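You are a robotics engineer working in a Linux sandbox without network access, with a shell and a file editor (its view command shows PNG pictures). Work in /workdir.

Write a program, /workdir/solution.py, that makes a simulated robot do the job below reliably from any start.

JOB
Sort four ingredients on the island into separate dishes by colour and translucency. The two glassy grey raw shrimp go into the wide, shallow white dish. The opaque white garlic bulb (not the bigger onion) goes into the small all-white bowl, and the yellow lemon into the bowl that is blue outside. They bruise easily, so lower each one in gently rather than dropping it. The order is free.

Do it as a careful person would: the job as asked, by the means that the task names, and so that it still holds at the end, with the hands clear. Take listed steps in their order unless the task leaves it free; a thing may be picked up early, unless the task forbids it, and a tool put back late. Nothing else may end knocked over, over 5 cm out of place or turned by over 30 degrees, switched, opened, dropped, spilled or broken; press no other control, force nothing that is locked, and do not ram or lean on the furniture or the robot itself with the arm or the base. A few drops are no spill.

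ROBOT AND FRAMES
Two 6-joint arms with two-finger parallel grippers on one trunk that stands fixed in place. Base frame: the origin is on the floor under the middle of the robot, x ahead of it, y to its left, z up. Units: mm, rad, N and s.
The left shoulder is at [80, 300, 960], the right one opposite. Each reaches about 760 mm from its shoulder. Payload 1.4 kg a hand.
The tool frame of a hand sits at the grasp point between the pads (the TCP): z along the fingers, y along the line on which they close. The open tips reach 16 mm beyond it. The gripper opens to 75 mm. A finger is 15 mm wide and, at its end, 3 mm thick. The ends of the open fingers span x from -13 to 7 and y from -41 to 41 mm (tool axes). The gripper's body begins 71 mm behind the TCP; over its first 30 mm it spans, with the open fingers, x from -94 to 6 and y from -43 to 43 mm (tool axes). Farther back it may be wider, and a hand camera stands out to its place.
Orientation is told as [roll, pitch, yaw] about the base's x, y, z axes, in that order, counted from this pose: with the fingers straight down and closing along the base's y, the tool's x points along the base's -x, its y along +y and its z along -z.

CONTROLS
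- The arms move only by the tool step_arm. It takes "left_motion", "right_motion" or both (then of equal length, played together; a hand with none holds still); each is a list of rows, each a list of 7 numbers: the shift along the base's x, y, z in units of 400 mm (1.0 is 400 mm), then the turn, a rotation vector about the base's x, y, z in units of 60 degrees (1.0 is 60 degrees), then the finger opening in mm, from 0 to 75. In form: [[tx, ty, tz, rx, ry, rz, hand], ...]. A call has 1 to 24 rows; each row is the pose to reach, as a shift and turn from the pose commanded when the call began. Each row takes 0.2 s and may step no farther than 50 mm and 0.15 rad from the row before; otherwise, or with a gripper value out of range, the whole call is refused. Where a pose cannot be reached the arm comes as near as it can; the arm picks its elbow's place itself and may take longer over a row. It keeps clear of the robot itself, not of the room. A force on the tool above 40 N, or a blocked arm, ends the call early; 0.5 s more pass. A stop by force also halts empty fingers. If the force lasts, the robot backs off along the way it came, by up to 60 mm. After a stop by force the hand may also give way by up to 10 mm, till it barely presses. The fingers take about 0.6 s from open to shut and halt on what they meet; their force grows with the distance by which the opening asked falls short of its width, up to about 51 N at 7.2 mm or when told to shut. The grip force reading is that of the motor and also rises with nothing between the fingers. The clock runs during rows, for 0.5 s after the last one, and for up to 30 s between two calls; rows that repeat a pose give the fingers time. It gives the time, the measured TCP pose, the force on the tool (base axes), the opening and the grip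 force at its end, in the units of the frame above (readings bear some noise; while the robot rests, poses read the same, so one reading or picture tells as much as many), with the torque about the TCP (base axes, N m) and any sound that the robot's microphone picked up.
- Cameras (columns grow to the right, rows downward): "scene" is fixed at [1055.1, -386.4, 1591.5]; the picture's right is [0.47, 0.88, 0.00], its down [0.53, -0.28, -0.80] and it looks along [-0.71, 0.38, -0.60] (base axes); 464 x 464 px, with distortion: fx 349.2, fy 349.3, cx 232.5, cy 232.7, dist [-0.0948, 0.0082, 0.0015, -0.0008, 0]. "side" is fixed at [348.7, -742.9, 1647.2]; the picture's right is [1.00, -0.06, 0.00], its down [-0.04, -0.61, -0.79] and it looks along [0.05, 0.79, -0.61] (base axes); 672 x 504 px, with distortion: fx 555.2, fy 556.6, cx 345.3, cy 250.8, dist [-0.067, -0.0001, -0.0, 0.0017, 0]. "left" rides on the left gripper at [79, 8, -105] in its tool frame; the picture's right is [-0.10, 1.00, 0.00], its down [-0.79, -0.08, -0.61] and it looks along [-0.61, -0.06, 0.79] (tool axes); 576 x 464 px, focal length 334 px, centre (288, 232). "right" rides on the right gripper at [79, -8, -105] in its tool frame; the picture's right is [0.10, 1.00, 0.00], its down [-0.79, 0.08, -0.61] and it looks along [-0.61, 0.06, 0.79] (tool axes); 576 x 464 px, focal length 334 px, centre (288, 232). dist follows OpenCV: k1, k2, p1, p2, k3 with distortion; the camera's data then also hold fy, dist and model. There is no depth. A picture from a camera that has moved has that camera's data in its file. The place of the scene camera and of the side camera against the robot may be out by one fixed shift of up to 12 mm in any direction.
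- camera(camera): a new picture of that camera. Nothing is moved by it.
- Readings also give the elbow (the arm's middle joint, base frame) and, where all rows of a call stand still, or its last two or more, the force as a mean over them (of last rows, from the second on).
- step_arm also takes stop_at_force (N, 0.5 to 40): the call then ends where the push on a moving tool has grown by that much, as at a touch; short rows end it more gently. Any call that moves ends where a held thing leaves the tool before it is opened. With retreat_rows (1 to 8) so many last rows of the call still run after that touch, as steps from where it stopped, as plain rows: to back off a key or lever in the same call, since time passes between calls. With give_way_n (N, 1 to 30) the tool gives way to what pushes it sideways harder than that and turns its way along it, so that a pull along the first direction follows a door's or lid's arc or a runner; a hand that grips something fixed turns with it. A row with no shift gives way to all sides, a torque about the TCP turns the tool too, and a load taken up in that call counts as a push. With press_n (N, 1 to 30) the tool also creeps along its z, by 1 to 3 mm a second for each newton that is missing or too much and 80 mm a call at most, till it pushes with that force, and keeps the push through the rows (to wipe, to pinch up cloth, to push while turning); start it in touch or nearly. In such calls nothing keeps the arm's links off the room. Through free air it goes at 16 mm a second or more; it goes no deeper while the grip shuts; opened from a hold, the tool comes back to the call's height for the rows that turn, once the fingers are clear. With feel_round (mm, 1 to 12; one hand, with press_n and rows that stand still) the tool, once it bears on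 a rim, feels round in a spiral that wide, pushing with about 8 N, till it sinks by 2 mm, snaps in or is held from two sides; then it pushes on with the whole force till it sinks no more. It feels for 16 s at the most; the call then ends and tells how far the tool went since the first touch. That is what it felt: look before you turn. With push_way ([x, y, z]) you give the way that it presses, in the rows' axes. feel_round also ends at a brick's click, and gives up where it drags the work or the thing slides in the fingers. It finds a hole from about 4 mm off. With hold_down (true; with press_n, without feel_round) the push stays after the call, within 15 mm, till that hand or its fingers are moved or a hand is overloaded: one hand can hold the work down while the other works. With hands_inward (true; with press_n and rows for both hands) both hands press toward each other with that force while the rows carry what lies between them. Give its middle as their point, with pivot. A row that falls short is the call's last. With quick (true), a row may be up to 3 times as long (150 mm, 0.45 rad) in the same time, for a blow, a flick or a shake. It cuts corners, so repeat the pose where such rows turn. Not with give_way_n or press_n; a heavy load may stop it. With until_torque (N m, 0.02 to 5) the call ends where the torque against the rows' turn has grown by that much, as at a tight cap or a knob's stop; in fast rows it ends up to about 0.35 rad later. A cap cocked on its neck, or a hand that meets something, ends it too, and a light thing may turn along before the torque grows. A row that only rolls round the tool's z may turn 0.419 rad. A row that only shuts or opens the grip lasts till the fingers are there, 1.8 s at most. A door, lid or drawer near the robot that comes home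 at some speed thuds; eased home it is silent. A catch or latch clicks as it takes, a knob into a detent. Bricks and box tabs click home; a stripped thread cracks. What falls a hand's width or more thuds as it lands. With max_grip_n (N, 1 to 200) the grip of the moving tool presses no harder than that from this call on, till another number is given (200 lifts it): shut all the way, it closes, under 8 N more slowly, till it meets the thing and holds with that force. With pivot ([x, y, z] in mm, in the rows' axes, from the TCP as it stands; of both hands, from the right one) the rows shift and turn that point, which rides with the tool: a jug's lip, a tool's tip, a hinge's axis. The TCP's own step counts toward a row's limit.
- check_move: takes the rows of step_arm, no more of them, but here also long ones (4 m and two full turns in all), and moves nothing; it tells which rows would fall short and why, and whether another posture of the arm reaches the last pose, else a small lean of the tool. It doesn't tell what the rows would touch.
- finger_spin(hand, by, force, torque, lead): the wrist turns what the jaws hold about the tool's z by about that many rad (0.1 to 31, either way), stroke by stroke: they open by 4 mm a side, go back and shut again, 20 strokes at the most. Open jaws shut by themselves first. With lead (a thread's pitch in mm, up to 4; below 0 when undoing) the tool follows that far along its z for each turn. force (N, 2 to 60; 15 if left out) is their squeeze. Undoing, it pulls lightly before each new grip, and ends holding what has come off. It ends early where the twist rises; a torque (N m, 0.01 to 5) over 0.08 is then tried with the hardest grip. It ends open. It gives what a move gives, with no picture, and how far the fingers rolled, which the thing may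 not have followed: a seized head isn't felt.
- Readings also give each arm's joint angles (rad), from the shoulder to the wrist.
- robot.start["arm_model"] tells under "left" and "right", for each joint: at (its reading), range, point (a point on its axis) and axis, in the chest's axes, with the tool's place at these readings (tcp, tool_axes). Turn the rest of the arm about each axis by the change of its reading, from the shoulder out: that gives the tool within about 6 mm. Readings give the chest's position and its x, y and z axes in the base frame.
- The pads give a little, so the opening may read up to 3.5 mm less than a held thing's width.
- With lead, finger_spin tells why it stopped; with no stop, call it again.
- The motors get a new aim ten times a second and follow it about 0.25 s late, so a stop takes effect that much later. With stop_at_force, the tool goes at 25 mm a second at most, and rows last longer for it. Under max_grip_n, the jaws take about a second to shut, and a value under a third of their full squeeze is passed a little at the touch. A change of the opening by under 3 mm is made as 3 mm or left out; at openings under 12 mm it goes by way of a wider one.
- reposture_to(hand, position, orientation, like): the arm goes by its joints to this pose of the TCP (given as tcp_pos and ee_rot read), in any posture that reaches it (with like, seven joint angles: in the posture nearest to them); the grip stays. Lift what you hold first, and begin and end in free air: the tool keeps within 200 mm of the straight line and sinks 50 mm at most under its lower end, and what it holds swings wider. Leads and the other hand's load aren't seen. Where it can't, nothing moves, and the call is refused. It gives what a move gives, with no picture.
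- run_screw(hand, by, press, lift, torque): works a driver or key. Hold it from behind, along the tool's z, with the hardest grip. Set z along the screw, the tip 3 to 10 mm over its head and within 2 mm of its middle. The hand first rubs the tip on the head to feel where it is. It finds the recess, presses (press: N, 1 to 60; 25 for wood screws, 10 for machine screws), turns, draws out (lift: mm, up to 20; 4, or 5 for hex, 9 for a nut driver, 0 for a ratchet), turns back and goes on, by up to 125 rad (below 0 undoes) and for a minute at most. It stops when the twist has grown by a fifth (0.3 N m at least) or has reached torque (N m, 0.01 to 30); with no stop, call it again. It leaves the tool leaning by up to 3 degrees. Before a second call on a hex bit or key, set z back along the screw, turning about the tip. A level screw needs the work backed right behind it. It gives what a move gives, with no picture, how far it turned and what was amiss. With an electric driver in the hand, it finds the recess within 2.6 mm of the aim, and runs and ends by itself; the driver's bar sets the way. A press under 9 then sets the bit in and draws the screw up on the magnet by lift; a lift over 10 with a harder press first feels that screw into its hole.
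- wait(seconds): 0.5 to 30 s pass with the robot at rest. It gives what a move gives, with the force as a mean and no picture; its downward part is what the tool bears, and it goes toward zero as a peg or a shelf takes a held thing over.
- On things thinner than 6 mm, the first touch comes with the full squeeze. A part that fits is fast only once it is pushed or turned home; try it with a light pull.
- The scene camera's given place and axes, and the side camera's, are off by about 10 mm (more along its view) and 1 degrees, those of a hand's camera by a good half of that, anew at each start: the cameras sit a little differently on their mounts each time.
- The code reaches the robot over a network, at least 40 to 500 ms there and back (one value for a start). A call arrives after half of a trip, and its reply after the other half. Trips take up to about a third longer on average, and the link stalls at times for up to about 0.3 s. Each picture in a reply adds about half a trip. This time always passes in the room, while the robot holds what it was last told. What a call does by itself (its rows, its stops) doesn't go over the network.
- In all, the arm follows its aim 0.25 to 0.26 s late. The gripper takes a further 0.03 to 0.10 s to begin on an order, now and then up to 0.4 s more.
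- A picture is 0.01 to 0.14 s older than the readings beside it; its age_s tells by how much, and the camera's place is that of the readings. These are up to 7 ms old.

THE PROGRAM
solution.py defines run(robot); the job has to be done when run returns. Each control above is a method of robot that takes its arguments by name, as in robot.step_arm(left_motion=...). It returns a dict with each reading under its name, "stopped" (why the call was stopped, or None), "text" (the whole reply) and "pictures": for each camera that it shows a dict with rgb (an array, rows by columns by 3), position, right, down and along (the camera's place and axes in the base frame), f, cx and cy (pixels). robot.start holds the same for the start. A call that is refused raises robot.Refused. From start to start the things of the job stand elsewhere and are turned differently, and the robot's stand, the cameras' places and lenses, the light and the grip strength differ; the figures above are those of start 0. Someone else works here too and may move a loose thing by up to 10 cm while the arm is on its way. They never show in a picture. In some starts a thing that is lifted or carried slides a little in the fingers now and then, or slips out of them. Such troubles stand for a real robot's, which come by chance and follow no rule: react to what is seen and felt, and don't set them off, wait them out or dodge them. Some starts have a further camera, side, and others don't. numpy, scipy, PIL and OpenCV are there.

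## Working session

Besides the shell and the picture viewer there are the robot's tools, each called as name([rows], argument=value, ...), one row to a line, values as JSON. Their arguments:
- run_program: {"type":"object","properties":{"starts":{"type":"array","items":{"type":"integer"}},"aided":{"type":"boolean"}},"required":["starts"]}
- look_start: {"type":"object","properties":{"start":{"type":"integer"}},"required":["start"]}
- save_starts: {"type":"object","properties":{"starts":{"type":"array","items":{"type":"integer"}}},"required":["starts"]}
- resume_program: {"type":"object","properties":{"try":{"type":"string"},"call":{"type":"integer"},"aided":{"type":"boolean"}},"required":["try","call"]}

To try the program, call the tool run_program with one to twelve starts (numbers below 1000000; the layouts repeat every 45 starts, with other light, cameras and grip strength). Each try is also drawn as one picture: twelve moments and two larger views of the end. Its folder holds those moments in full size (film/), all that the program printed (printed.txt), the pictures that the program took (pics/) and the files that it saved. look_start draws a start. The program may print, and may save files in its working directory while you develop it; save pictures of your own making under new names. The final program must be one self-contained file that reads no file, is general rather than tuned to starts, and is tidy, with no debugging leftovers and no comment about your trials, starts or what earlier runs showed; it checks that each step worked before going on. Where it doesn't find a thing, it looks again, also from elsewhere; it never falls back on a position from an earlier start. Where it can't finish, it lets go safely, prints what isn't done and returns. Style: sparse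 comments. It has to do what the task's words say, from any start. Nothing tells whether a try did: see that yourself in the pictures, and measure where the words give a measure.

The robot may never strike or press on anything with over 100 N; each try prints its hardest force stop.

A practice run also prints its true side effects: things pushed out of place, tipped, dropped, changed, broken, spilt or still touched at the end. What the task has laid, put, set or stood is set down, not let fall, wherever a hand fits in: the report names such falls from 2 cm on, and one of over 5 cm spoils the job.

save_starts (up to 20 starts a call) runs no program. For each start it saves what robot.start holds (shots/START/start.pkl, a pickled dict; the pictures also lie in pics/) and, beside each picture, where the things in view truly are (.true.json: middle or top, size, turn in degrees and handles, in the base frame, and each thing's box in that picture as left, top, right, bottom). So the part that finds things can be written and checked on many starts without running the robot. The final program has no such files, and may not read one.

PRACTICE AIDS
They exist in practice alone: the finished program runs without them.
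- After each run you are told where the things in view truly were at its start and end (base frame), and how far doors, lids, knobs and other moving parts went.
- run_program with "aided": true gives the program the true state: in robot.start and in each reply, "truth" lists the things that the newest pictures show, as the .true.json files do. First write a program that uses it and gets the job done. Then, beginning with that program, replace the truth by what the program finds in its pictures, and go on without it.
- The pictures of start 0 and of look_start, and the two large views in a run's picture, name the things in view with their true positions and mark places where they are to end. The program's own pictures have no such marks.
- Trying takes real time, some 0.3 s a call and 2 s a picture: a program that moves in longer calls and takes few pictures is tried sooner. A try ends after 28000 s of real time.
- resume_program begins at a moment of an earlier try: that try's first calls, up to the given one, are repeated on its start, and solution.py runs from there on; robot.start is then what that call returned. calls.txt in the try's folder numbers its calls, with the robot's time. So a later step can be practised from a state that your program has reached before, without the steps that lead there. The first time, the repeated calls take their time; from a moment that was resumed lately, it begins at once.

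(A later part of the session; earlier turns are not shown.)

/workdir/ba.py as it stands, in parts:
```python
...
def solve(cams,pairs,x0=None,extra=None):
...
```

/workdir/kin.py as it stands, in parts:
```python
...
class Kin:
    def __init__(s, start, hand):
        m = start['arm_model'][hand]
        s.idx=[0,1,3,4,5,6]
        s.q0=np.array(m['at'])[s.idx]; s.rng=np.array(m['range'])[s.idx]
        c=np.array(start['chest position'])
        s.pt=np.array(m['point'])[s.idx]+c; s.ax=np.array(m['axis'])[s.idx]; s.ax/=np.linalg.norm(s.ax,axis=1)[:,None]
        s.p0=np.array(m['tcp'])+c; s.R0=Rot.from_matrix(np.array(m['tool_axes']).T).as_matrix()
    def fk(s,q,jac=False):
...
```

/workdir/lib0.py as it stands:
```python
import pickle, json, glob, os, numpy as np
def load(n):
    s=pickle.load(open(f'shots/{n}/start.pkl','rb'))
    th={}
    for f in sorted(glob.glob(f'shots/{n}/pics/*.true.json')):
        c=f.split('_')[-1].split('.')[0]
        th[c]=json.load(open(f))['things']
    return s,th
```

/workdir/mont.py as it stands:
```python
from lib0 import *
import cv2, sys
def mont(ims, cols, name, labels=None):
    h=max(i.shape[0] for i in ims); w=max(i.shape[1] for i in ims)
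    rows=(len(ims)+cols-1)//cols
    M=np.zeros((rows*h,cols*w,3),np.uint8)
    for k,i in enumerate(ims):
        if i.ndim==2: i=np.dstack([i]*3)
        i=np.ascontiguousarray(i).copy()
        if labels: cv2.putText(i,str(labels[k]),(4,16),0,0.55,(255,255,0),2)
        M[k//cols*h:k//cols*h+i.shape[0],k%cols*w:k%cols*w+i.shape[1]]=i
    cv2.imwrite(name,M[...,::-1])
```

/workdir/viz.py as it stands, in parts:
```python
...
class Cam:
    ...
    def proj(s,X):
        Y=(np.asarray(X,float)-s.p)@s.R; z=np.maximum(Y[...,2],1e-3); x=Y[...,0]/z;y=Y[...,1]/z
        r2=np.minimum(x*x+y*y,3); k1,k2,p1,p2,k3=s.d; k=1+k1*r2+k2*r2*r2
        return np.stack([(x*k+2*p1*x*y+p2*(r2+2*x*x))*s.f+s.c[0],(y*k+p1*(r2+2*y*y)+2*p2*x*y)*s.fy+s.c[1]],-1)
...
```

run_program(starts=[3,5,6,14,17,22,35,37,41,56], aided=true)

```text
start 3: the program ran to its end; ended at 18 s after 27 calls; force stops 0; side effects: none; picture: runs/006_start3/film.png
truly, at the start (base frame, mm): garlic bulb middle [494.0, -432.0, 936.0], turned -44.0 degrees; cereal bowl middle [561.0, -282.0, 944.0], turned -162.0 degrees; lemon middle [362.0, 274.0, 938.0], turned -94.0 degrees; cereal bowl middle [585.0, 200.0, 944.0], turned -30.0 degrees; peeled shrimp middle [382.0, -283.0, 916.0], turned -88.0 degrees; shrimp dish middle [470.0, -50.0, 932.0], turned 180.0 degrees; peeled shrimp middle [410.0, 159.0, 916.0], turned 15.0 degrees; lid middle [460.0, -600.0, 1004.0], turned 90.0 degrees; lid middle [490.0, -530.0, 1004.0], turned 90.0 degrees; paprika jar middle [460.0, -600.0, 960.0], turned 90.0 degrees; oregano jar middle [490.0, -530.0, 960.0], turned 90.0 degrees; salt shaker middle [480.0, -670.0, 954.0], turned 90.0 degrees; pepper mill middle [430.0, -750.0, 1000.0],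 turned 90.0 degrees; bamboo chopping board middle [621.0, 522.0, 915.0], turned 93.0 degrees
truly, at the end (base frame, mm): garlic bulb middle [494.0, -432.0, 936.0], turned -44.0 degrees; cereal bowl middle [561.0, -282.0, 944.0], turned -162.0 degrees; lemon middle [362.0, 274.0, 938.0], turned -94.0 degrees; cereal bowl middle [585.0, 200.0, 944.0], turned -30.0 degrees; peeled shrimp middle [382.0, -283.0, 916.0], turned -88.0 degrees; shrimp dish middle [470.0, -50.0, 932.0], turned 180.0 degrees; peeled shrimp middle [410.0, 159.0, 916.0], turned 15.0 degrees; lid middle [490.0, -530.0, 1004.0], turned 90.0 degrees; oregano jar middle [490.0, -530.0, 960.0], turned 90.0 degrees; lid middle [460.0, -600.0, 1004.0], turned 90.0 degrees; paprika jar middle [460.0, -600.0, 960.0], turned 90.0 degrees

start 5: the program ran to its end; ended at 19 s after 27 calls; force stops 0; side effects: none; picture: runs/006_start5/film.png
truly, at the start (base frame, mm): garlic bulb middle [393.0, -123.0, 936.0], turned 102.0 degrees; cereal bowl middle [570.0, 19.0, 944.0], turned 68.0 degrees; lemon middle [341.0, 565.0, 938.0], turned 130.0 degrees; cereal bowl middle [676.0, 415.0, 944.0], turned -154.0 degrees; peeled shrimp middle [407.0, -47.0, 916.0], turned 80.0 degrees; shrimp dish middle [420.0, 250.0, 932.0], turned 180.0 degrees; peeled shrimp middle [407.0, 447.0, 916.0], turned 63.0 degrees; pepper mill middle [380.0, -450.0, 1000.0], turned 90.0 degrees; hot sauce bottle middle [400.0, -550.0, 1001.0], turned 90.0 degrees; lid middle [400.0, -550.0, 1087.0], turned 90.0 degrees; salt shaker middle [430.0, -370.0, 954.0], turned 90.0 degrees; lid middle [410.0, -300.0, 1004.0], turned 90.0 degrees; paprika jar middle [410.0, -300.0, 960.0], turned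 90.0 degrees; lid middle [440.0, -230.0, 1004.0], turned 90.0 degrees; oregano jar middle [440.0, -230.0, 960.0], turned 90.0 degrees; kitchen roll middle [380.0, -760.0, 1025.0], turned 90.0 degrees
truly, at the end (base frame, mm): garlic bulb middle [393.0, -123.0, 936.0], turned 102.0 degrees; cereal bowl middle [570.0, 19.0, 944.0], turned 68.0 degrees; lemon middle [341.0, 565.0, 938.0], turned 130.0 degrees; cereal bowl middle [676.0, 415.0, 944.0], turned -154.0 degrees; peeled shrimp middle [407.0, -47.0, 916.0], turned 80.0 degrees; shrimp dish middle [420.0, 250.0, 932.0], turned 180.0 degrees; peeled shrimp middle [407.0, 447.0, 916.0], turned 63.0 degrees; lid middle [410.0, -300.0, 1004.0], turned 90.0 degrees; paprika jar middle [410.0, -300.0, 960.0], turned 90.0 degrees; lid middle [440.0, -230.0, 1004.0], turned 90.0 degrees; pepper mill middle [380.0, -450.0, 1000.0], turned 90.0 degrees; salt shaker middle [430.0, -370.0, 954.0], turned 90.0 degrees; oregano jar middle [440.0, -230.0, 960.0], turned 90.0 degrees; lid middle [400.0, -550.0, 1087.0], turned 90.0 degrees; hot sauce bottle middle [400.0, -550.0, 1001.0], turned 90.0 degrees; glass lid middle [665.0, -320.0, 949.0], turned 115.0 degrees

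start 6: the program ran to its end; ended at 30 s after 27 calls; force stops 0; side effects: none; picture: runs/006_start6/film.png
truly, at the start (base frame, mm): garlic bulb middle [477.0, -280.0, 936.0], turned 171.0 degrees; cereal bowl middle [620.0, -250.0, 944.0], turned 21.0 degrees; lemon middle [428.0, 334.0, 938.0], turned -175.0 degrees; cereal bowl middle [782.0, 212.0, 944.0], turned 64.0 degrees; peeled shrimp middle [458.0, -189.0, 916.0], turned 69.0 degrees; shrimp dish middle [520.0, 0.0, 932.0], turned 180.0 degrees; peeled shrimp middle [414.0, 207.0, 916.0], turned 93.0 degrees; oregano jar middle [540.0, -480.0, 960.0], turned 90.0 degrees; lid middle [540.0, -480.0, 1004.0], turned 90.0 degrees; paprika jar middle [510.0, -550.0, 960.0], turned 90.0 degrees; lid middle [510.0, -550.0, 1004.0], turned 90.0 degrees; salt shaker middle [530.0, -620.0, 954.0], turned 90.0 degrees; pepper mill middle [480.0, -700.0, 1000.0], turned 90.0 degrees
truly, at the end (base frame, mm): garlic bulb middle [477.0, -280.0, 936.0], turned 171.0 degrees; cereal bowl middle [620.0, -250.0, 944.0], turned 21.0 degrees; lemon middle [428.0, 334.0, 938.0], turned -175.0 degrees; cereal bowl middle [782.0, 212.0, 944.0], turned 64.0 degrees; peeled shrimp middle [458.0, -189.0, 916.0], turned 69.0 degrees; shrimp dish middle [520.0, 0.0, 932.0], turned 180.0 degrees; peeled shrimp middle [414.0, 207.0, 916.0], turned 93.0 degrees; lid middle [540.0, -480.0, 1004.0], turned 90.0 degrees; oregano jar middle [540.0, -480.0, 960.0], turned 90.0 degrees; lid middle [510.0, -550.0, 1004.0], turned 90.0 degrees; paprika jar middle [510.0, -550.0, 960.0], turned 90.0 degrees; salt shaker middle [530.0, -620.0, 954.0], turned 90.0 degrees

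start 14: the program ran to its end; ended at 27 s after 27 calls; force stops 0; side effects: none; picture: runs/006_start14/film.png
truly, at the start (base frame, mm): garlic bulb middle [454.0, -326.0, 936.0], turned -158.0 degrees; cereal bowl middle [622.0, -230.0, 944.0], turned -73.0 degrees; lemon middle [553.0, 186.0, 938.0], turned 16.0 degrees; cereal bowl middle [780.0, 224.0, 944.0], turned 152.0 degrees; peeled shrimp middle [454.0, -156.0, 916.0], turned 118.0 degrees; shrimp dish middle [520.0, 0.0, 932.0], turned 180.0 degrees; peeled shrimp middle [414.0, 190.0, 916.0], turned 138.0 degrees; oregano jar middle [540.0, -480.0, 960.0], turned 90.0 degrees; lid middle [540.0, -480.0, 1004.0], turned 90.0 degrees; paprika jar middle [510.0, -550.0, 960.0], turned 90.0 degrees; lid middle [510.0, -550.0, 1004.0], turned 90.0 degrees; salt shaker middle [530.0, -620.0, 954.0], turned 90.0 degrees; pepper mill middle [480.0, -700.0, 1000.0], turned 90.0 degrees
truly, at the end (base frame, mm): garlic bulb middle [454.0, -326.0, 936.0], turned -158.0 degrees; cereal bowl middle [622.0, -230.0, 944.0], turned -73.0 degrees; lemon middle [553.0, 186.0, 938.0], turned 16.0 degrees; cereal bowl middle [780.0, 224.0, 944.0], turned 152.0 degrees; peeled shrimp middle [454.0, -156.0, 916.0], turned 118.0 degrees; shrimp dish middle [520.0, 0.0, 932.0], turned 180.0 degrees; peeled shrimp middle [414.0, 190.0, 916.0], turned 138.0 degrees; lid middle [540.0, -480.0, 1004.0], turned 90.0 degrees; oregano jar middle [540.0, -480.0, 960.0], turned 90.0 degrees; lid middle [510.0, -550.0, 1004.0], turned 90.0 degrees; paprika jar middle [510.0, -550.0, 960.0], turned 90.0 degrees; salt shaker middle [530.0, -620.0, 954.0], turned 90.0 degrees

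start 17: the program ran to its end; ended at 23 s after 27 calls; force stops 0; side effects: none; picture: runs/006_start17/film.png
truly, at the start (base frame, mm): garlic bulb middle [451.0, -197.0, 936.0], turned 128.0 degrees; cereal bowl middle [626.0, -171.0, 944.0], turned 30.0 degrees; lemon middle [521.0, 419.0, 938.0], turned 13.0 degrees; cereal bowl middle [725.0, 263.0, 944.0], turned 75.0 degrees; peeled shrimp middle [437.0, -110.0, 916.0], turned -64.0 degrees; shrimp dish middle [451.0, 100.0, 932.0], turned 85.0 degrees; peeled shrimp middle [506.0, 339.0, 916.0], turned 81.0 degrees; lid middle [460.0, -450.0, 1004.0], turned 90.0 degrees; paprika jar middle [460.0, -450.0, 960.0], turned 90.0 degrees; pepper mill middle [430.0, -600.0, 1000.0], turned 90.0 degrees; salt shaker middle [480.0, -520.0, 954.0], turned 90.0 degrees; lid middle [490.0, -380.0, 1004.0], turned 90.0 degrees; oregano jar middle [490.0, -380.0, 960.0], turned 90.0 degrees; hot sauce bottle middle [450.0, -700.0, 1001.0], turned 90.0 degrees; lid middle [450.0, -700.0, 1087.0], turned 90.0 degrees
truly, at the end (base frame, mm): garlic bulb middle [451.0, -197.0, 936.0], turned 128.0 degrees; cereal bowl middle [626.0, -171.0, 944.0], turned 30.0 degrees; lemon middle [521.0, 419.0, 938.0], turned 13.0 degrees; cereal bowl middle [725.0, 263.0, 944.0], turned 75.0 degrees; peeled shrimp middle [437.0, -110.0, 916.0], turned -64.0 degrees; shrimp dish middle [451.0, 100.0, 932.0], turned 85.0 degrees; peeled shrimp middle [506.0, 339.0, 916.0], turned 81.0 degrees; lid middle [490.0, -380.0, 1004.0], turned 90.0 degrees; lid middle [460.0, -450.0, 1004.0], turned 90.0 degrees; oregano jar middle [490.0, -380.0, 960.0], turned 90.0 degrees; paprika jar middle [460.0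, -450.0, 960.0], turned 90.0 degrees; salt shaker middle [480.0, -520.0, 954.0], turned 90.0 degrees; pepper mill middle [430.0, -600.0, 1000.0], turned 90.0 degrees; lid middle [450.0, -700.0, 1087.0], turned 90.0 degrees
truly, parts that move: heat dial turns from 0 (shut) to 180 (open) degrees: 0 at the start, 0 to 0 on the way, 0 at the end

start 22: the program ran to its end; ended at 25 s after 27 calls; force stops 0; side effects: none; picture: runs/006_start22/film.png
truly, at the start (base frame, mm): garlic bulb middle [496.0, -395.0, 936.0], turned -70.0 degrees; cereal bowl middle [596.0, -267.0, 944.0], turned 179.0 degrees; lemon middle [394.0, 297.0, 938.0], turned -173.0 degrees; cereal bowl middle [683.0, 217.0, 944.0], turned -177.0 degrees; peeled shrimp middle [359.0, -204.0, 916.0], turned 133.0 degrees; shrimp dish middle [555.0, -60.0, 932.0], turned -91.0 degrees; peeled shrimp middle [519.0, 279.0, 916.0], turned -166.0 degrees; lid middle [460.0, -550.0, 1004.0], turned 90.0 degrees; paprika jar middle [460.0, -550.0, 960.0], turned 90.0 degrees; lid middle [490.0, -480.0, 1004.0], turned 90.0 degrees; oregano jar middle [490.0, -480.0, 960.0], turned 90.0 degrees; salt shaker middle [480.0, -620.0, 954.0], turned 90.0 degrees; pepper mill middle [430.0, -700.0, 1000.0], turned 90.0 degrees; hot sauce bottle middle [450.0, -800.0, 1001.0], turned 90.0 degrees; lid middle [450.0, -800.0, 1087.0], turned 90.0 degrees; bamboo chopping board middle [621.0, 572.0, 915.0], turned 93.0 degrees
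truly, at the end (base frame, mm): garlic bulb middle [496.0, -395.0, 936.0], turned -70.0 degrees; cereal bowl middle [596.0, -267.0, 944.0], turned 179.0 degrees; lemon middle [394.0, 297.0, 938.0], turned -173.0 degrees; cereal bowl middle [683.0, 217.0, 944.0], turned -177.0 degrees; peeled shrimp middle [359.0, -204.0, 916.0], turned 133.0 degrees; shrimp dish middle [555.0, -60.0, 932.0], turned -91.0 degrees; peeled shrimp middle [519.0, 279.0, 916.0], turned -166.0 degrees; lid middle [490.0, -480.0, 1004.0], turned 90.0 degrees; oregano jar middle [490.0, -480.0, 960.0], turned 90.0 degrees; lid middle [460.0, -550.0, 1004.0], turned 90.0 degrees; paprika jar middle [460.0, -550.0, 960.0], turned 90.0 degrees; salt shaker middle [480.0, -620.0, 954.0], turned 90.0 degrees; pepper mill middle [430.0, -700.0, 1000.0], turned 90.0 degrees

start 35: the program ran to its end; ended at 18 s after 27 calls; force stops 0; side effects: none; picture: runs/006_start35/film.png
truly, at the start (base frame, mm): garlic bulb middle [390.0, -544.0, 936.0], turned 155.0 degrees; cereal bowl middle [562.0, -329.0, 944.0], turned -61.0 degrees; lemon middle [429.0, 181.0, 938.0], turned 14.0 degrees; cereal bowl middle [711.0, 98.0, 944.0], turned 10.0 degrees; peeled shrimp middle [393.0, -321.0, 916.0], turned -94.0 degrees; shrimp dish middle [470.0, -100.0, 932.0], turned 180.0 degrees; peeled shrimp middle [578.0, 123.0, 916.0], turned -119.0 degrees; lid middle [460.0, -650.0, 1004.0], turned 90.0 degrees; lid middle [490.0, -580.0, 1004.0], turned 90.0 degrees; paprika jar middle [460.0, -650.0, 960.0], turned 90.0 degrees; oregano jar middle [490.0, -580.0, 960.0], turned 90.0 degrees; salt shaker middle [480.0, -720.0, 954.0], turned 90.0 degrees; pepper mill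 middle [430.0, -800.0, 1000.0], turned 90.0 degrees; bamboo chopping board middle [621.0, 472.0, 915.0], turned 93.0 degrees
truly, at the end (base frame, mm): garlic bulb middle [390.0, -544.0, 936.0], turned 155.0 degrees; cereal bowl middle [562.0, -329.0, 944.0], turned -61.0 degrees; lemon middle [429.0, 181.0, 938.0], turned 14.0 degrees; cereal bowl middle [711.0, 98.0, 944.0], turned 10.0 degrees; peeled shrimp middle [393.0, -321.0, 916.0], turned -94.0 degrees; shrimp dish middle [470.0, -100.0, 932.0], turned 180.0 degrees; peeled shrimp middle [578.0, 123.0, 916.0], turned -119.0 degrees; lid middle [490.0, -580.0, 1004.0], turned 90.0 degrees; oregano jar middle [490.0, -580.0, 960.0], turned 90.0 degrees; lid middle [460.0, -650.0, 1004.0], turned 90.0 degrees; paprika jar middle [460.0, -650.0, 960.0], turned 90.0 degrees; bamboo chopping board middle [621.0, 472.0, 915.0], turned 93.0 degrees
truly, parts that move: heat dial turns from 0 (shut) to 180 (open) degrees: 0 at the start, 0 to 0 on the way, 0 at the end

start 37: the program ran to its end; ended at 18 s after 27 calls; force stops 0; side effects: none; picture: runs/006_start37/film.png
truly, at the start (base frame, mm): garlic bulb middle [526.0, -156.0, 936.0], turned 99.0 degrees; cereal bowl middle [716.0, -185.0, 944.0], turned 161.0 degrees; lemon middle [549.0, 415.0, 938.0], turned 34.0 degrees; cereal bowl middle [724.0, 309.0, 944.0], turned 113.0 degrees; peeled shrimp middle [535.0, -261.0, 916.0], turned 135.0 degrees; shrimp dish middle [644.0, 40.0, 932.0], turned -90.0 degrees; peeled shrimp middle [525.0, 274.0, 916.0], turned -120.0 degrees; oregano jar middle [640.0, -430.0, 960.0], turned 90.0 degrees; paprika jar middle [610.0, -500.0, 960.0], turned 90.0 degrees;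 lid middle [640.0, -430.0, 1004.0], turned 90.0 degrees; lid middle [610.0, -500.0, 1004.0], turned 90.0 degrees; salt shaker middle [630.0, -570.0, 954.0], turned 90.0 degrees; pepper mill middle [580.0, -650.0, 1000.0], turned 90.0 degrees
truly, at the end (base frame, mm): garlic bulb middle [526.0, -156.0, 936.0], turned 99.0 degrees; cereal bowl middle [716.0, -185.0, 944.0], turned 161.0 degrees; lemon middle [549.0, 415.0, 938.0], turned 34.0 degrees; cereal bowl middle [724.0, 309.0, 944.0], turned 113.0 degrees; peeled shrimp middle [535.0, -261.0, 916.0], turned 135.0 degrees; shrimp dish middle [644.0, 40.0, 932.0], turned -90.0 degrees; peeled shrimp middle [525.0, 274.0, 916.0], turned -120.0 degrees; lid middle [640.0, -430.0, 1004.0], turned 90.0 degrees; lid middle [610.0, -500.0, 1004.0], turned 90.0 degrees; oregano jar middle [640.0, -430.0, 960.0], turned 90.0 degrees; paprika jar middle [610.0, -500.0, 960.0], turned 90.0 degrees

start 41: the program ran to its end; ended at 25 s after 27 calls; force stops 0; side effects: none; picture: runs/006_start41/film.png
truly, at the start (base frame, mm): garlic bulb middle [497.0, -519.0, 936.0], turned -167.0 degrees; cereal bowl middle [661.0, -456.0, 944.0], turned 20.0 degrees; lemon middle [449.0, 209.0, 938.0], turned 138.0 degrees; cereal bowl middle [745.0, 53.0, 944.0], turned -78.0 degrees; peeled shrimp middle [507.0, -376.0, 916.0], turned -179.0 degrees; shrimp dish middle [498.0, -128.0, 932.0], turned -165.0 degrees; peeled shrimp middle [591.0, 83.0, 916.0], turned 102.0 degrees; paprika jar middle [510.0, -700.0, 960.0], turned 90.0 degrees; oregano jar middle [540.0, -630.0, 960.0], turned 90.0 degrees; lid middle [510.0, -700.0, 1004.0], turned 90.0 degrees; lid middle [540.0, -630.0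, 1004.0], turned 90.0 degrees; salt shaker middle [530.0, -770.0, 954.0], turned 90.0 degrees; pepper mill middle [480.0, -850.0, 1000.0], turned 90.0 degrees; bamboo chopping board middle [671.0, 422.0, 915.0], turned 93.0 degrees; hot sauce bottle middle [500.0, -950.0, 1001.0], turned 90.0 degrees
truly, at the end (base frame, mm): garlic bulb middle [497.0, -519.0, 936.0], turned -167.0 degrees; cereal bowl middle [661.0, -456.0, 944.0], turned 20.0 degrees; lemon middle [449.0, 209.0, 938.0], turned 138.0 degrees; cereal bowl middle [745.0, 53.0, 944.0], turned -78.0 degrees; peeled shrimp middle [507.0, -376.0, 916.0], turned -179.0 degrees; shrimp dish middle [498.0, -128.0, 932.0], turned -165.0 degrees; peeled shrimp middle [591.0, 83.0, 916.0], turned 102.0 degrees; lid middle [540.0, -630.0, 1004.0], turned 90.0 degrees

start 56: the program ran to its end; ended at 25 s after 27 calls; force stops 0; side effects: none; picture: runs/006_start56/film.png
truly, at the start (base frame, mm): garlic bulb middle [523.0, -211.0, 936.0], turned -13.0 degrees; cereal bowl middle [665.0, -321.0, 944.0], turned 101.0 degrees; lemon middle [450.0, 334.0, 938.0], turned -48.0 degrees; cereal bowl middle [620.0, 179.0, 944.0], turned 99.0 degrees; peeled shrimp middle [416.0, -310.0, 916.0], turned -178.0 degrees; shrimp dish middle [520.0, -50.0, 932.0], turned 180.0 degrees; peeled shrimp middle [426.0, 97.0, 916.0], turned 4.0 degrees; oregano jar middle [540.0, -530.0, 960.0], turned 90.0 degrees; lid middle [540.0, -530.0, 1004.0], turned 90.0 degrees; paprika jar middle [510.0, -600.0, 960.0], turned 90.0 degrees; lid middle [510.0, -600.0, 1004.0], turned 90.0 degrees; bamboo chopping board middle [671.0, 522.0, 915.0], turned 93.0 degrees; salt shaker middle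 [530.0, -670.0, 954.0], turned 90.0 degrees
truly, at the end (base frame, mm): garlic bulb middle [523.0, -211.0, 936.0], turned -13.0 degrees; cereal bowl middle [665.0, -321.0, 944.0], turned 101.0 degrees; lemon middle [450.0, 334.0, 938.0], turned -48.0 degrees; cereal bowl middle [620.0, 179.0, 944.0], turned 99.0 degrees; peeled shrimp middle [416.0, -310.0, 916.0], turned -178.0 degrees; shrimp dish middle [520.0, -50.0, 932.0], turned 180.0 degrees; peeled shrimp middle [426.0, 97.0, 916.0], turned 4.0 degrees; lid middle [540.0, -530.0, 1004.0], turned 90.0 degrees; oregano jar middle [540.0, -530.0, 960.0], turned 90.0 degrees; lid middle [510.0, -600.0, 1004.0], turned 90.0 degrees; paprika jar middle [510.0, -600.0, 960.0], turned 90.0 degrees
```

```bash
cd /workdir; python3 -c "
from mont import *
rd=lambda f:cv2.imread(f)[...,::-1]
g=lambda im:np.uint8(255*(im/255.)**0.6)
a=[g(rd('runs/004_start0/pics/005_right.png')),g(rd('runs/004_start0/pics/009_right.png'))]
a=[cv2.resize(i[150:],None,fx=1.5,fy=1.5,interpolation=cv2.INTER_CUBIC) for i in a]
from viz import *
cr=[]
for n,c,h in ((22,'side','left'),(0,'side','left'),(31,'side','right'),(26,'side','right'),(25,'side','left'),(33,'side','left')):
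    s,th=load(n); p=s['pictures'][c]; u=Cam(p).proj(np.array(s[h+'_tcp_pos'])+[10,0,90])
    k=288/(330*p['f']/np.linalg.norm(p['position']-s[h+'_tcp_pos']))*1.15
    cr.append(g(cv2.warpAffine(p['rgb'],np.float32([[k,0,144-k*u[0]],[0,k,170-k*u[1]]]),(288,340),flags=cv2.INTER_CUBIC)))
cv2.imwrite('view/a.png',np.vstack([np.hstack(a),np.hstack(cr)])[...,::-1])
"
```

```text
(no output)
```

View /workdir/view/a.png

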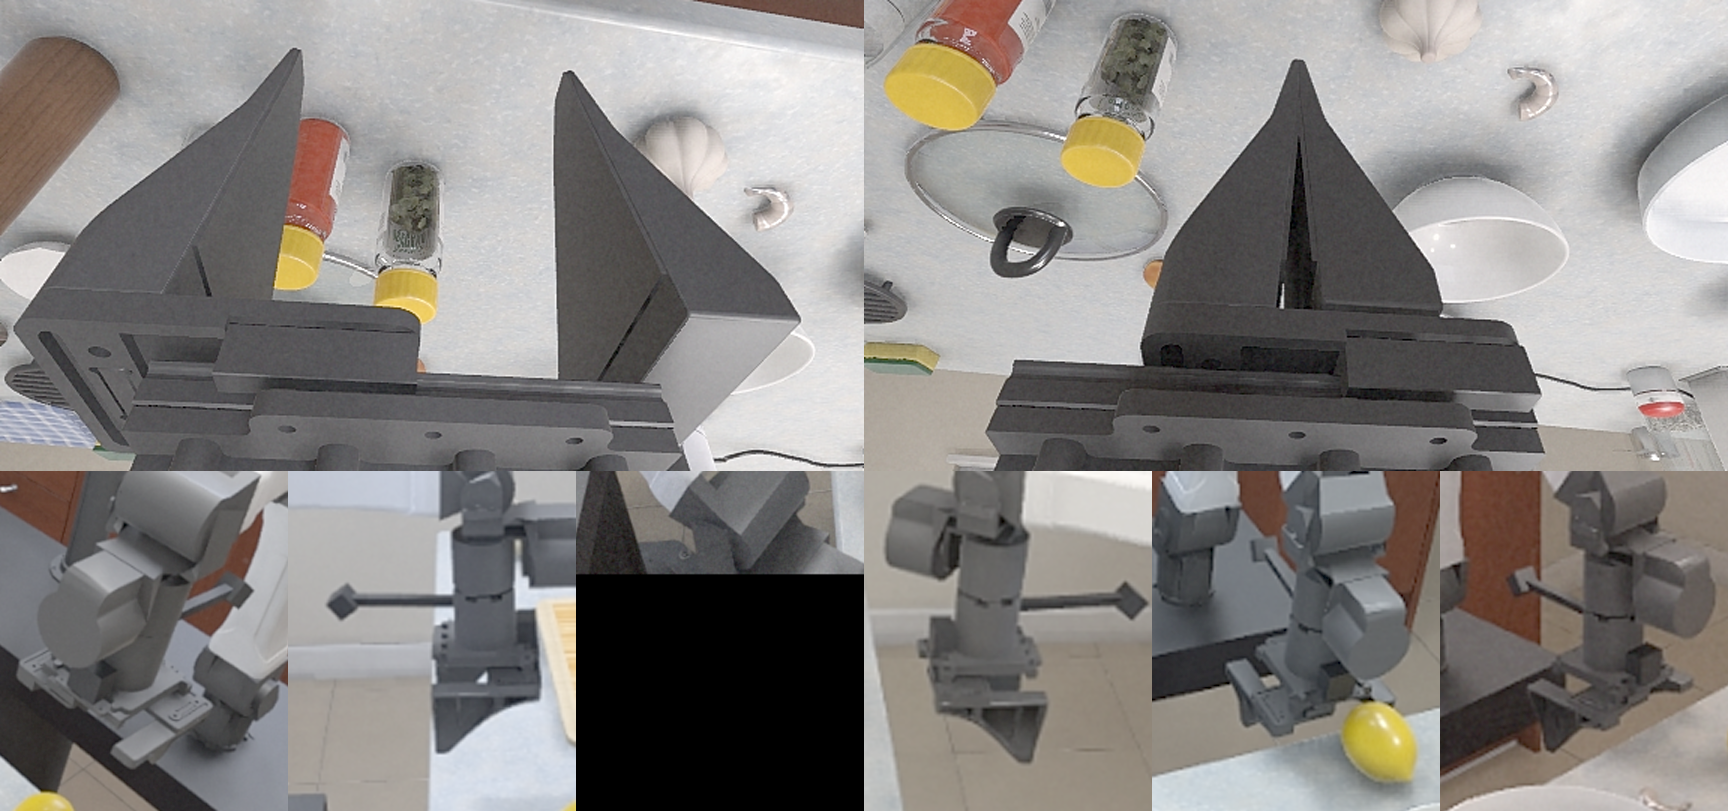

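```bash
cd /workdir; mkdir -p src; cat > src/p1_geom.py <<'E'
"""Sorts two shrimp, a garlic bulb and a lemon into their dishes.

The hand cameras are located by matching the counter's speckles from picture to
picture, which also calibrates the arms. Each ingredient is then found, gripped,
lowered into its dish and checked there.
"""
from dataclasses import dataclass

import cv2
import numpy as np
from scipy.optimize import least_squares
from scipy.spatial.transform import Rotation

HANDS = {"left": 1, "right": -1}
COUNTER = 910.0
AREA = np.array([[240.0, -800.0], [960.0, 800.0]])
DOWN = np.diag([-1.0, 1.0, -1.0])
UP = np.array([0.0, 0.0, 1.0])
JOINTS = [0, 1, 3, 4, 5, 6]
TIP = np.array([4.0, 38.7, 16.0])


# ---------------------------------------------------------------- geometry

def turn(vector):
    return cv2.Rodrigues(np.asarray(vector, float))[0]


def turn_vector(matrix):
    return Rotation.from_matrix(matrix).as_rotvec()


def attitude(yaw, pitch, spin=0.0):
    """Tool axes: fingers leaning by pitch toward yaw, then spun about themselves."""
    return turn(UP * yaw) @ turn([0, -pitch, 0]) @ DOWN @ turn(UP * spin)


def heading(angle):
    return np.stack([np.cos(angle), np.sin(angle)], axis=-1)


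def at_height(xy, z):
    xy = np.asarray(xy, float)
    return np.concatenate([xy, np.broadcast_to(z, xy.shape[:-1])[..., None]], axis=-1)


def blur(image, sigma):
    return cv2.GaussianBlur(np.asarray(image, np.float32), (0, 0), sigma)


def grow(mask, radius):
    disc = cv2.getStructuringElement(cv2.MORPH_ELLIPSE, (2 * radius + 1,) * 2)
    return cv2.dilate(mask.astype(np.uint8), disc) > 0


class Chain:
    """Kinematics of one arm, in terms of its readings."""

    def __init__(self, model, chest):
        self.rest = np.array(model["at"])[JOINTS]
        self.low, self.high = np.array(model["range"])[JOINTS].T
        self.points = np.array(model["point"])[JOINTS] + chest
        self.axes = np.array(model["axis"])[JOINTS]
        self.axes /= np.linalg.norm(self.axes, axis=1, keepdims=True)
        self.tcp = np.array(model["tcp"]) + chest
        self.tool = Rotation.from_matrix(np.array(model["tool_axes"]).T).as_matrix()

    def forward(self, q):
        """The tool's place and axes, and each joint's point and axis."""
        rot, shift = np.eye(3), np.zeros(3)
        points, axes = np.empty((6, 3)), np.empty((6, 3))
        for i in range(6):
            points[i], axes[i] = rot @ self.points[i] + shift, rot @ self.axes[i]
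            rot = rot @ turn(self.axes[i] * (q[i] - self.rest[i]))
            shift = points[i] - rot @ self.points[i]
        return rot @ self.tcp + shift, rot @ self.tool, points, axes


class Camera:
    def __init__(self, pos, rot, focal, centre):
        self.pos, self.rot, self.focal, self.centre = pos, rot, focal, centre

    def moved(self, change):
        return Camera(self.pos + change[:3], turn(change[3:]) @ self.rot, self.focal, self.centre)

    def project(self, points):
        local = (points - self.pos) @ self.rot
        return local[..., :2] / np.maximum(local[..., 2:], 1.0) * self.focal + self.centre

    def rays(self, pixels):
        return at_height((pixels - self.centre) / self.focal, 1.0) @ self.rot.T

    def on_plane(self, pixels, z):
        rays = self.rays(np.asarray(pixels, float))
        return self.pos + rays * ((z - self.pos[2]) / np.minimum(rays[..., 2:], -1e-3))


class Plan:
    """A picture redrawn as a plan of a level plane; rows run along x, columns along y."""

    def __init__(self, camera, shape, z, step, coarsest, box=AREA):
        self.step, self.z = step, z
        self.origin = box[0]
        self._sample(camera, shape, np.ceil((box[1] - box[0]) / 20).astype(int) + 1, 20.0, coarsest)
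        seen = np.argwhere(self.valid) * 20.0 + box[0]
        if len(seen) == 0:
            seen = box[:1]
        low, high = np.maximum(seen.min(0) - 20, box[0]), np.minimum(seen.max(0) + 20, box[1])
        self.origin = np.floor(low / step) * step
        self._sample(camera, shape, np.ceil((high - self.origin) / step).astype(int) + 1, step, coarsest)

    def _sample(self, camera, shape, size, step, coarsest):
        x = (self.origin[0] + step * np.arange(size[0]) - camera.pos[0]).astype(np.float32)[:, None]
        y = (self.origin[1] + step * np.arange(size[1]) - camera.pos[1]).astype(np.float32)[None, :]
        drop = np.float32(self.z - camera.pos[2])
        u, v, depth = (a[0] * x + a[1] * y + a[2] * drop for a in camera.rot.T.astype(np.float32))
        depth = np.maximum(depth, 1)
        self.u = u / depth * np.float32(camera.focal) + np.float32(camera.centre[0])
        self.v = v / depth * np.float32(camera.focal) + np.float32(camera.centre[1])
        self.grain = depth ** 2 / np.float32(camera.focal * max(-drop, 1))
        self.valid = ((self.u > 1) & (self.u < shape[1] - 2) & (self.v > 1) & (self.v < shape[0] - 2)
                      & (self.grain < coarsest) & (drop < 0))

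    def draw(self, image):
        return cv2.remap(np.asarray(image, np.float32), self.u, self.v, cv2.INTER_LINEAR)

    def place(self, cell):
        return self.origin + np.asarray(cell) * self.step

    def cell(self, xy):
        return np.rint((np.asarray(xy) - self.origin) / self.step).astype(int)


# ---------------------------------------------------------------- locating the cameras

# Spread of an arm's unknowns: joint zeros, sag, camera shift and turn, shoulder shift.
SPREAD = np.r_[np.radians([1.2, 1.2, 1.2, 1.5, 2.0, 2.5]), np.radians([0.7] * 4),
               [7.0] * 3, np.radians([0.7] * 3), [3.0] * 3]
JITTER = np.r_[[0.6] * 3, np.radians([0.15] * 3)]


def error_basis(chain, q, camera_pos):
    """How each unknown of an arm shifts and turns its camera."""
    tcp, rot, points, axes = chain.forward(q)
    joints = np.vstack([np.cross(axes, camera_pos - points).T, axes.T])
    load = np.sum(np.cross(tcp - 150 * rot[:, 2] - points, -UP) * axes, axis=1) / 300
    mount = np.kron(np.eye(2), rot)
    return np.hstack([joints, (joints * load)[:, 1:5], mount, np.eye(6)[:, :3]]) * SPREAD


class View:
    """One picture of a hand camera."""

    def __init__(self, picture, hand, chain, q, gap):
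        self.hand, self.gap, self.rgb = hand, gap, np.asarray(picture["rgb"])
        axes = np.array([picture["right"], picture["down"], picture["along"]]).T
        self.read = Camera(np.array(picture["position"], float), Rotation.from_matrix(axes).as_matrix(),
                           picture["f"], np.array([picture["cx"], picture["cy"]]))
        self.camera = self.read
        self.basis = error_basis(chain, q, self.read.pos)
        self.matched = 0

    def logs(self):
        return np.log(self.rgb.astype(np.float32) + 5)

    def plan(self, z, step, coarsest=3.0, box=AREA):
        return Plan(self.camera, self.rgb.shape, z, step, coarsest, box)

    def map_speckles(self):
        plan = self.plan(COUNTER, 1.25)
        logs = plan.draw(self.logs())
        warmth, light = logs[..., 0] - logs[..., 2], logs.mean(axis=2)
        detail = np.dstack([blur(warmth, 1.0) - blur(warmth, 5), blur(light, 0.8) - blur(light, 4)])
        busy = blur(np.abs(detail), 2).max(axis=2) > 0.045
        plain = ~grow(busy | ~plan.valid | (light < np.log(60)), 2)
        detail *= plain[..., None]
        strength = np.sqrt(blur(detail ** 2, 8) / (blur(plain, 8)[..., None] + 1e-3)) + 0.002
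        self.speckles = (detail / strength).astype(np.float32)
        self.cover = cv2.blur(plain.astype(np.float32), (29, 29))
        self.corner, self.mapped_with = plan.origin, self.camera


def shared_patches(new, old):
    """Cells of the new view's speckle map that the old one covers too, and the offset between both."""
    offset = np.rint((new.corner - old.corner) / 1.25).astype(int)
    cells = np.argwhere(new.cover[15:-15:16, 15:-15:16] > 0.85) * 16 + 15
    cells = cells[np.all((cells + offset >= 0) & (cells + offset < old.cover.shape), axis=1)]
    return cells[old.cover[tuple((cells + offset).T)] > 0.6], offset


def match_speckles(new, old, search, half=14, most=60):
    """Pixels of the two views that show the same spots of the counter."""
    cells, offset = shared_patches(new, old)
    pad, side = half + search, 2 * search
    field = np.pad(old.speckles, ((pad, pad), (pad, pad), (0, 0)))
    found = []
    for i, j in cells[np.linspace(0, len(cells) - 1, min(most, len(cells))).astype(int)]:
        patch = new.speckles[i - half:i + half + 1, j - half:j + half + 1]
        k, m = offset + (i, j)
        fit = cv2.matchTemplate(field[k:k + 2 * pad + 1, m:m + 2 * pad + 1], patch, cv2.TM_CCORR)
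        _, best, _, (b, a) = cv2.minMaxLoc(fit)
        if not (0 < a < side and 0 < b < side) or best <= 0.35 * np.sum(patch ** 2):
            continue
        before, after = np.array([fit[a - 1, b], fit[a, b - 1]]), np.array([fit[a + 1, b], fit[a, b + 1]])
        shift = np.array([a, b]) - search + 0.5 * (before - after) / (before + after - 2 * best - 1e-6)
        fit[max(0, a - 4):a + 5, max(0, b - 4):b + 5] = 0
        if fit.max() < 0.7 * best:
            found.append(np.r_[i, j, shift])
    found = np.reshape(found, (-1, 4))
    shifts = found[:, 2:]
    allowed = 1.5 + 0.15 * np.linalg.norm(found[:, None, :2] - found[:, :2], axis=2)
    agree = np.linalg.norm(shifts[:, None] - shifts, axis=2) < np.minimum(allowed, 8)
    found = found[agree.sum(axis=1) >= 4]
    here = new.corner + 1.25 * found[:, :2]
    return (new.mapped_with.project(at_height(here, COUNTER)),
            old.mapped_with.project(at_height(here + 1.25 * found[:, 2:], COUNTER)))


def transfer(a, b, pixels_a, pixels_b):
    """Pixel error of carrying counter spots from camera a to b, and its slopes for both."""
    spots = a.on_plane(pixels_a, COUNTER)
    from_a, from_b = spots - a.pos, spots - b.pos
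    local = from_b @ b.rot
    slope = (b.rot.T[None, :2] - (local[:, :2] / local[:, 2:])[..., None] * b.rot[:, 2])
    slope *= b.focal / local[:, 2, None, None]
    along = slope - (slope @ (from_a / from_a[:, 2:])[..., None]) * UP
    slopes = np.concatenate([along, np.cross(from_a[:, None], along),
                             -slope, -np.cross(from_b[:, None], slope)], axis=2)
    return b.project(spots) - pixels_b, slopes


class Atlas:
    """All views, adjusted together with the errors of both arms."""

    def __init__(self):
        self.views, self.links = [], []
        self.unknowns = np.zeros(2 * len(SPREAD))

    def columns(self, hand):
        return np.arange(len(SPREAD)) + len(SPREAD) * list(HANDS).index(hand)

    def errors(self, hand):
        return self.unknowns[self.columns(hand)]

    def add(self, view):
        view.camera = view.read.moved(view.basis @ self.errors(view.hand))
        self.views.append(view)
        self.unknowns = np.r_[self.unknowns, np.zeros(6)]
        settled = sum(v.hand == view.hand and v.matched > 20 for v in self.views) >= 6
        self.link(len(self.views) - 1, 10 if settled else 30)
        self.adjust()

    def link(self, index, search):
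        view = self.views[index]
        view.map_speckles()
        earlier = sorted(range(index), key=lambda k: -len(shared_patches(view, self.views[k])[0]))
        chosen = earlier[:3] + [k for k in earlier[3:] if self.views[k].hand != view.hand][:1]
        for k in chosen:
            pixels = match_speckles(view, self.views[k], search)
            if len(pixels[0]) >= 5:
                self.links.append((index, k, *pixels))
                view.matched += len(pixels[0])
                self.views[k].matched += len(pixels[0])

    def relink(self):
        """Matches all views anew, now that their places are nearly right."""
        self.links = []
        for view in self.views:
            view.matched = 0
        for index in range(len(self.views)):
            self.link(index, 12)
        self.adjust()

    def adjust(self):
        parts = [(np.r_[self.columns(v.hand), 2 * len(SPREAD) + 6 * i + np.arange(6)],
                  np.hstack([v.basis, np.diag(JITTER)])) for i, v in enumerate(self.views)]
        for tolerance in (8.0, 3.0, 1.2, 1.2):
            normal, pull = np.eye(len(self.unknowns)), self.unknowns.copy()
            for a, b, pixels_a, pixels_b in self.links:
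                error, slopes = transfer(self.views[a].camera, self.views[b].camera, pixels_a, pixels_b)
                weight = 2.0 / (1 + np.sum(error ** 2, axis=1) / tolerance ** 2)
                weighted = (slopes * weight[:, None, None]).reshape(-1, 12).T
                block, force = weighted @ slopes.reshape(-1, 12), weighted @ error.ravel()
                ends = ((slice(0, 6), *parts[a]), (slice(6, 12), *parts[b]))
                for rows, columns, basis in ends:
                    pull[columns] += basis.T @ force[rows]
                    for rows2, columns2, basis2 in ends:
                        normal[np.ix_(columns, columns2)] += basis.T @ block[rows, rows2] @ basis2
            self.unknowns = self.unknowns - np.linalg.solve(normal, pull)
            for view, (columns, basis) in zip(self.views, parts):
                view.camera = view.read.moved(basis @ self.unknowns[columns])


def fingertip_pixels(views, expected):
    """The two open fingertips: the topmost spots that are dark in every picture."""
    greys = np.sort([v.rgb.mean(axis=2) for v in views], axis=0)
    backdrop = greys[-min(3, len(views)):].mean(axis=0).astype(np.float32)
    tips = []
    for u, v in np.rint(expected).astype(int):
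        window = cv2.resize(backdrop[v - 55:v + 55, u - 55:u + 55], None, fx=4, fy=4)
        dark = window < (np.percentile(window, 3) + np.median(window[:160])) / 2
        _, labels, stats, _ = cv2.connectedComponentsWithStats(dark.astype(np.uint8))
        if len(stats) < 2:
            return None
        rows, cols = np.nonzero(labels == 1 + np.argmax(stats[1:, cv2.CC_STAT_AREA]))
        top = rows < rows.min() + 8
        if rows.min() == 0:
            return None
        tips.append(np.array([u, v]) - 55.5 + (np.array([cols[top].mean(), rows[top].mean() - 4]) + 0.5) / 4)
    return np.array(tips)
E
cat > build.sh <<'E'
#!/bin/bash
cd /workdir; python3 - <<'P'
import glob
open('main.py','w').write('\n\n'.join(open(f).read() for f in sorted(glob.glob('src/p*.py'))))
P
E
chmod +x build.sh; ./build.sh
cat > t_reg.py <<'E'
from main import *
import pickle,glob,time,sys
from kin import rpy2R
def build(d):
    L=pickle.load(open(d+'/log.pkl','rb')); s=L['start']
    ch={h:Chain(s['arm_model'][h],np.array(s['chest position'])) for h in HANDS}
    A=Atlas(); t=time.time()
    for p in L['pics']:
        if p['cam'] in HANDS:
            v=View(p,p['cam'],ch[p['cam']],p['q'],p['gap']); v.pose=p['pose']; A.add(v)
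    t1=time.time()-t; A.relink()
    e=np.concatenate([np.linalg.norm(transfer(A.views[a].camera,A.views[b].camera,u,w)[0],axis=1) for a,b,u,w in A.links])
    print(d,'t',round(t1,1),round(time.time()-t,1),'n',len(e),'med',np.median(e).round(2),'out',np.mean(e>2).round(3),[v.matched for v in A.views])
    for h in HANDS:
        V=[v for v in A.views if v.hand==h]; p,R=V[0].pose; c=V[0].read
        tips=p+(TIP*[[1,-1,1],[1,1,1]])@R.T
        u=fingertip_pixels(V,c.project(tips))
        r=least_squares(lambda m:(c.project(tips-R@m)-u).ravel(),np.zeros(3))
        x=A.errors(h)*SPREAD
        print('   ',h,'tipshift',r.x.round(1),'res',abs(r.fun).max().round(1),'mount',x[10:13].round(1),np.degrees(x[13:16]).round(1),'dq',np.degrees(x[:10]).round(1),'base',x[16:].round(1))
    truth={}
    for p in [s]+L['pics']:
        for t in p['truth']: truth[(t['name'],tuple(t['centre']))]=t
    return A,list(truth.values()),s
if __name__=='__main__':
    import os; os.makedirs('cache',exist_ok=True)
    for d in sorted(glob.glob('runs/00[56]_*')):
        A,T,s=build(d)
        for v in A.views: v.speckles=v.cover=None
        pickle.dump((A,T),open('cache/'+d.split('/')[1]+'.pkl','wb'))
E
python3 t_reg.py
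```

```text
runs/005_start0 t 8.1 14.4 n 3765 med 0.12 out 0.003 [196, 387, 190, 282, 315, 493, 164, 155, 417, 215, 274, 415, 308, 230, 551, 202, 397, 353, 131, 247, 100, 51, 91, 188, 188, 137, 278, 229, 140, 206]
    left tipshift [ 1.8  0.4 -8. ] res 0.1 mount [  5.1  -0.1 -10.8] [-0.   0.1  0. ] dq [-0.4 -0.4  0.   0.6  0.3 -0.1  0.1 -0.1  0.6  0.1] base [ 0.6 -1.9 -2.2]
    right tipshift [-2.7  0.3 -2.4] res 0.6 mount [-1.7 -0.1 -3.1] [ 0.   0.2 -0.3] dq [ 0.6 -0.8 -0.2 -0.6  0.2 -3.6  0.3  0.1  0.4 -0. ] base [-0.6  1.9 -1.2]
runs/006_start14 t 4.5 8.7 n 1948 med 0.11 out 0.002 [199, 148, 306, 360, 342, 248, 394, 271, 250, 238, 270, 276, 229, 183, 118, 64]
    left tipshift [-5.8 -4.2  5.1] res 1.1 mount [-3.7 -7.8  2. ] [-0.2 -0.3  0.1] dq [ 1.7 -0.  -0.7 -3.4 -0.8  0.3  0.1 -0.1  0.1 -0. ] base [-2.7  1.8 -0.6]
    right tipshift [-0.8  1.3 -3.4] res 0.6 mount [ 5.1  1.7 -8.3] [-0.4 -0.3 -0.3] dq [-2.7 -0.2  0.4  1.2 -1.6 -3.4  0.2  0.1  0.2  0. ] base [ 2.7 -1.8 -0.4]
runs/006_start17 t 5.9 9.6 n 2115 med 0.13 out 0.0 [126, 206, 161, 243, 228, 330, 511, 386, 275, 422, 222, 249, 236, 184, 244, 207]
    left tipshift [-2.9 -5.7  6.3] res 0.5 mount [-1.4 -5.1  0.2] [ 0.3 -0.   0.3] dq [ 0.1 -0.2  0.8 -0.2  0.3 -2.3  0.2  0.3  0.1  0. ] base [-0.4  0.8 -0.2]
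    right tipshift [ 8.8 -1.9 -6.7] res 0.1 mount [ 9.9  2.9 -9.2] [0.2 0.2 0.3] dq [-0.6 -0.6  0.4  1.3 -0.1  4.4  0.3  0.1  0.1 -0. ] base [ 0.4 -0.8  0.1]
runs/006_start22 t 5.6 8.6 n 2296 med 0.12 out 0.002 [237, 156, 357, 419, 497, 343, 542, 346, 364, 259, 282, 235, 246, 94, 153, 62]
    left tipshift [ 0.8 -2.7  8.5] res 0.5 mount [-0.4 -4.1  4.7] [ 0.1 -0.3  0.2] dq [ 1.1 -0.5  0.4 -2.9  0.3 -1.3  0.3  0.3  0.  -0. ] base [-1.  -2.1 -0.1]
    right tipshift [ 4.4  0.3 -2.7] res 0.7 mount [ 5.1 -0.5 -3.3] [-0.3  0.  -0.2] dq [-0.7 -0.7 -0.   0.6  1.4 -2.6  0.4 -0.   0.1 -0. ] base [ 1.   2.1 -0.4]
runs/006_start3 t 5.3 9.1 n 1674 med 0.14 out 0.006 [205, 133, 289, 289, 328, 263, 247, 232, 273, 226, 216, 211, 44, 146, 126, 120]
    left tipshift [-6.6  2.8 -5. ] res 0.6 mount [ -3.9   1.4 -10.5] [ 0.2 -0.6 -0.1] dq [-1.5  0.1  0.9  1.8 -0.6  0.4  0.2  0.3  0.1  0.1] base [1.8 0.4 0.4]
    right tipshift [ 0.9 -1.3 -1.5] res 0.1 mount [ 2.   2.7 -4.3] [-0.2 -0.1  0.1] dq [ 1.4 -0.4 -0.1 -1.4  1.9  1.4  0.3  0.   0.1 -0. ] base [-1.8 -0.4 -0.4]
runs/006_start35 t 4.6 7.8 n 1914 med 0.12 out 0.0 [235, 115, 208, 370, 245, 185, 344, 308, 345, 233, 249, 203, 229, 163, 243, 153]
    left tipshift [ 2.4 -1.2 -2. ] res 0.6 mount [ 4.5 -1.8 -4.5] [ 0.1  0.  -0. ] dq [ 1.6 -0.4 -0.2 -1.3 -0.9  0.8  0.3 -0.   0.  -0.1] base [-2.3 -0.1  0.4]
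    right tipshift [  5.5  -1.  -10.2] res 1.0 mount [  7.3  -0.2 -15.9] [-0.6 -0.3 -0. ] dq [-2.2 -0.3  1.   3.7  1.9 -0.5  0.3  0.3  0.2  0.1] base [2.3 0.1 0.1]
runs/006_start37 t 3.4 5.6 n 2025 med 0.09 out 0.0 [133, 183, 174, 125, 154, 208, 533, 535, 318, 322, 241, 254, 231, 257, 202, 180]
    left tipshift [-8.5  0.5 -0.1] res 0.2 mount [-7.5  0.5 -1.5] [ 0.1 -0.  -0.2] dq [ 1.  -0.4 -0.  -0.   1.2  1.9  0.3  0.   0.   0. ] base [-0.7 -1.7  0.6]
    right tipshift [-1.1  2.3  3.4] res 0.5 mount [ 2.3  6.5 -3.6] [ 0.5 -0.4 -0.5] dq [-0.2 -0.2  1.1  0.8  2.7 -4.2  0.2  0.4  0.1  0.1] base [0.7 1.7 0.3]
runs/006_start41 t 4.2 7.5 n 1909 med 0.14 out 0.002 [226, 145, 277, 329, 236, 167, 344, 321, 395, 313, 238, 179, 142, 135, 217, 154]
    left tipshift [ 0.4 -0.7  4.8] res 1.1 mount [ 1.7 -1.8 -0.2] [ 0.1  0.1 -0.1] dq [-0.2 -0.3  0.4 -0.2 -1.2  2.   0.2  0.2  0.1 -0. ] base [-0.   0.6 -0.4]
    right tipshift [-1.3  4.  -5.7] res 0.4 mount [-0.7  6.7 -8.6] [-0.  -0.2 -0.5] dq [-0.3 -0.1  0.5  1.2  0.4 -4.4  0.2  0.2  0.1  0. ] base [ 0.  -0.6  0.7]
runs/006_start5 t 4.6 8.6 n 2062 med 0.14 out 0.001 [104, 108, 373, 276, 260, 326, 485, 484, 261, 359, 153, 169, 227, 185, 203, 151]
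    left tipshift [-0.1 -3.  -3.2] res 0.1 mount [ 2.  -5.5 -9.1] [ 0.6 -0.8 -0.1] dq [-1.6 -0.4  1.6  2.9 -1.4  2.4  0.2  0.5  0.3  0.1] base [ 1.5  0.4 -1. ]
    right tipshift [ 0.4  4.9 10.8] res 0.5 mount [0.8 4.8 2.4] [ 0.  -0.1 -0.2] dq [ 1.  -0.3  1.4 -0.5  1.2 -0.7  0.2  0.4  0.   0. ] base [-1.5 -0.4 -0.3]
runs/006_start56 t 5.1 8.7 n 2010 med 0.11 out 0.001 [231, 239, 323, 319, 392, 290, 317, 303, 299, 283, 254, 250, 123, 210, 79, 108]
    left tipshift [ 6.   5.5 -3.6] res 0.5 mount [ 7.   1.2 -7.1] [-0.3  0.  -0.1] dq [-0.2 -0.3  0.2 -0.2 -0.2  1.6  0.3  0.2  0.1 -0.1] base [-0.4  1.9 -0.1]
    right tipshift [-8.5 10.5 11.1] res 0.8 mount [-5.8  8.7  3.2] [-0.8  0.1  0.1] dq [-0.8 -0.2  0.4 -0.8 -1.5  3.6  0.3  0.1  0.2  0. ] base [ 0.4 -1.9 -0.8]
runs/006_start6 t 5.1 8.7 n 2088 med 0.14 out 0.0 [191, 201, 251, 319, 341, 256, 466, 341, 308, 276, 289, 258, 263, 190, 153, 73]
    left tipshift [-5.8 -2.8  7.2] res 0.4 mount [-1.6 -3.  -1. ] [-0.  -0.3  0.2] dq [-0.8 -0.2  1.4  2.5  1.4 -1.2  0.2  0.4  0.1  0.1] base [ 0.9 -0.8 -0.8]
    right tipshift [1.6 2.6 2.9] res 0.7 mount [ 5.4  3.8 -2.9] [-0.  -0.7 -0.2] dq [ 0.7 -0.4  0.9  0.1 -0.2 -1.1  0.3  0.3  0.   0.1] base [-0.9  0.8  0.2]
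```

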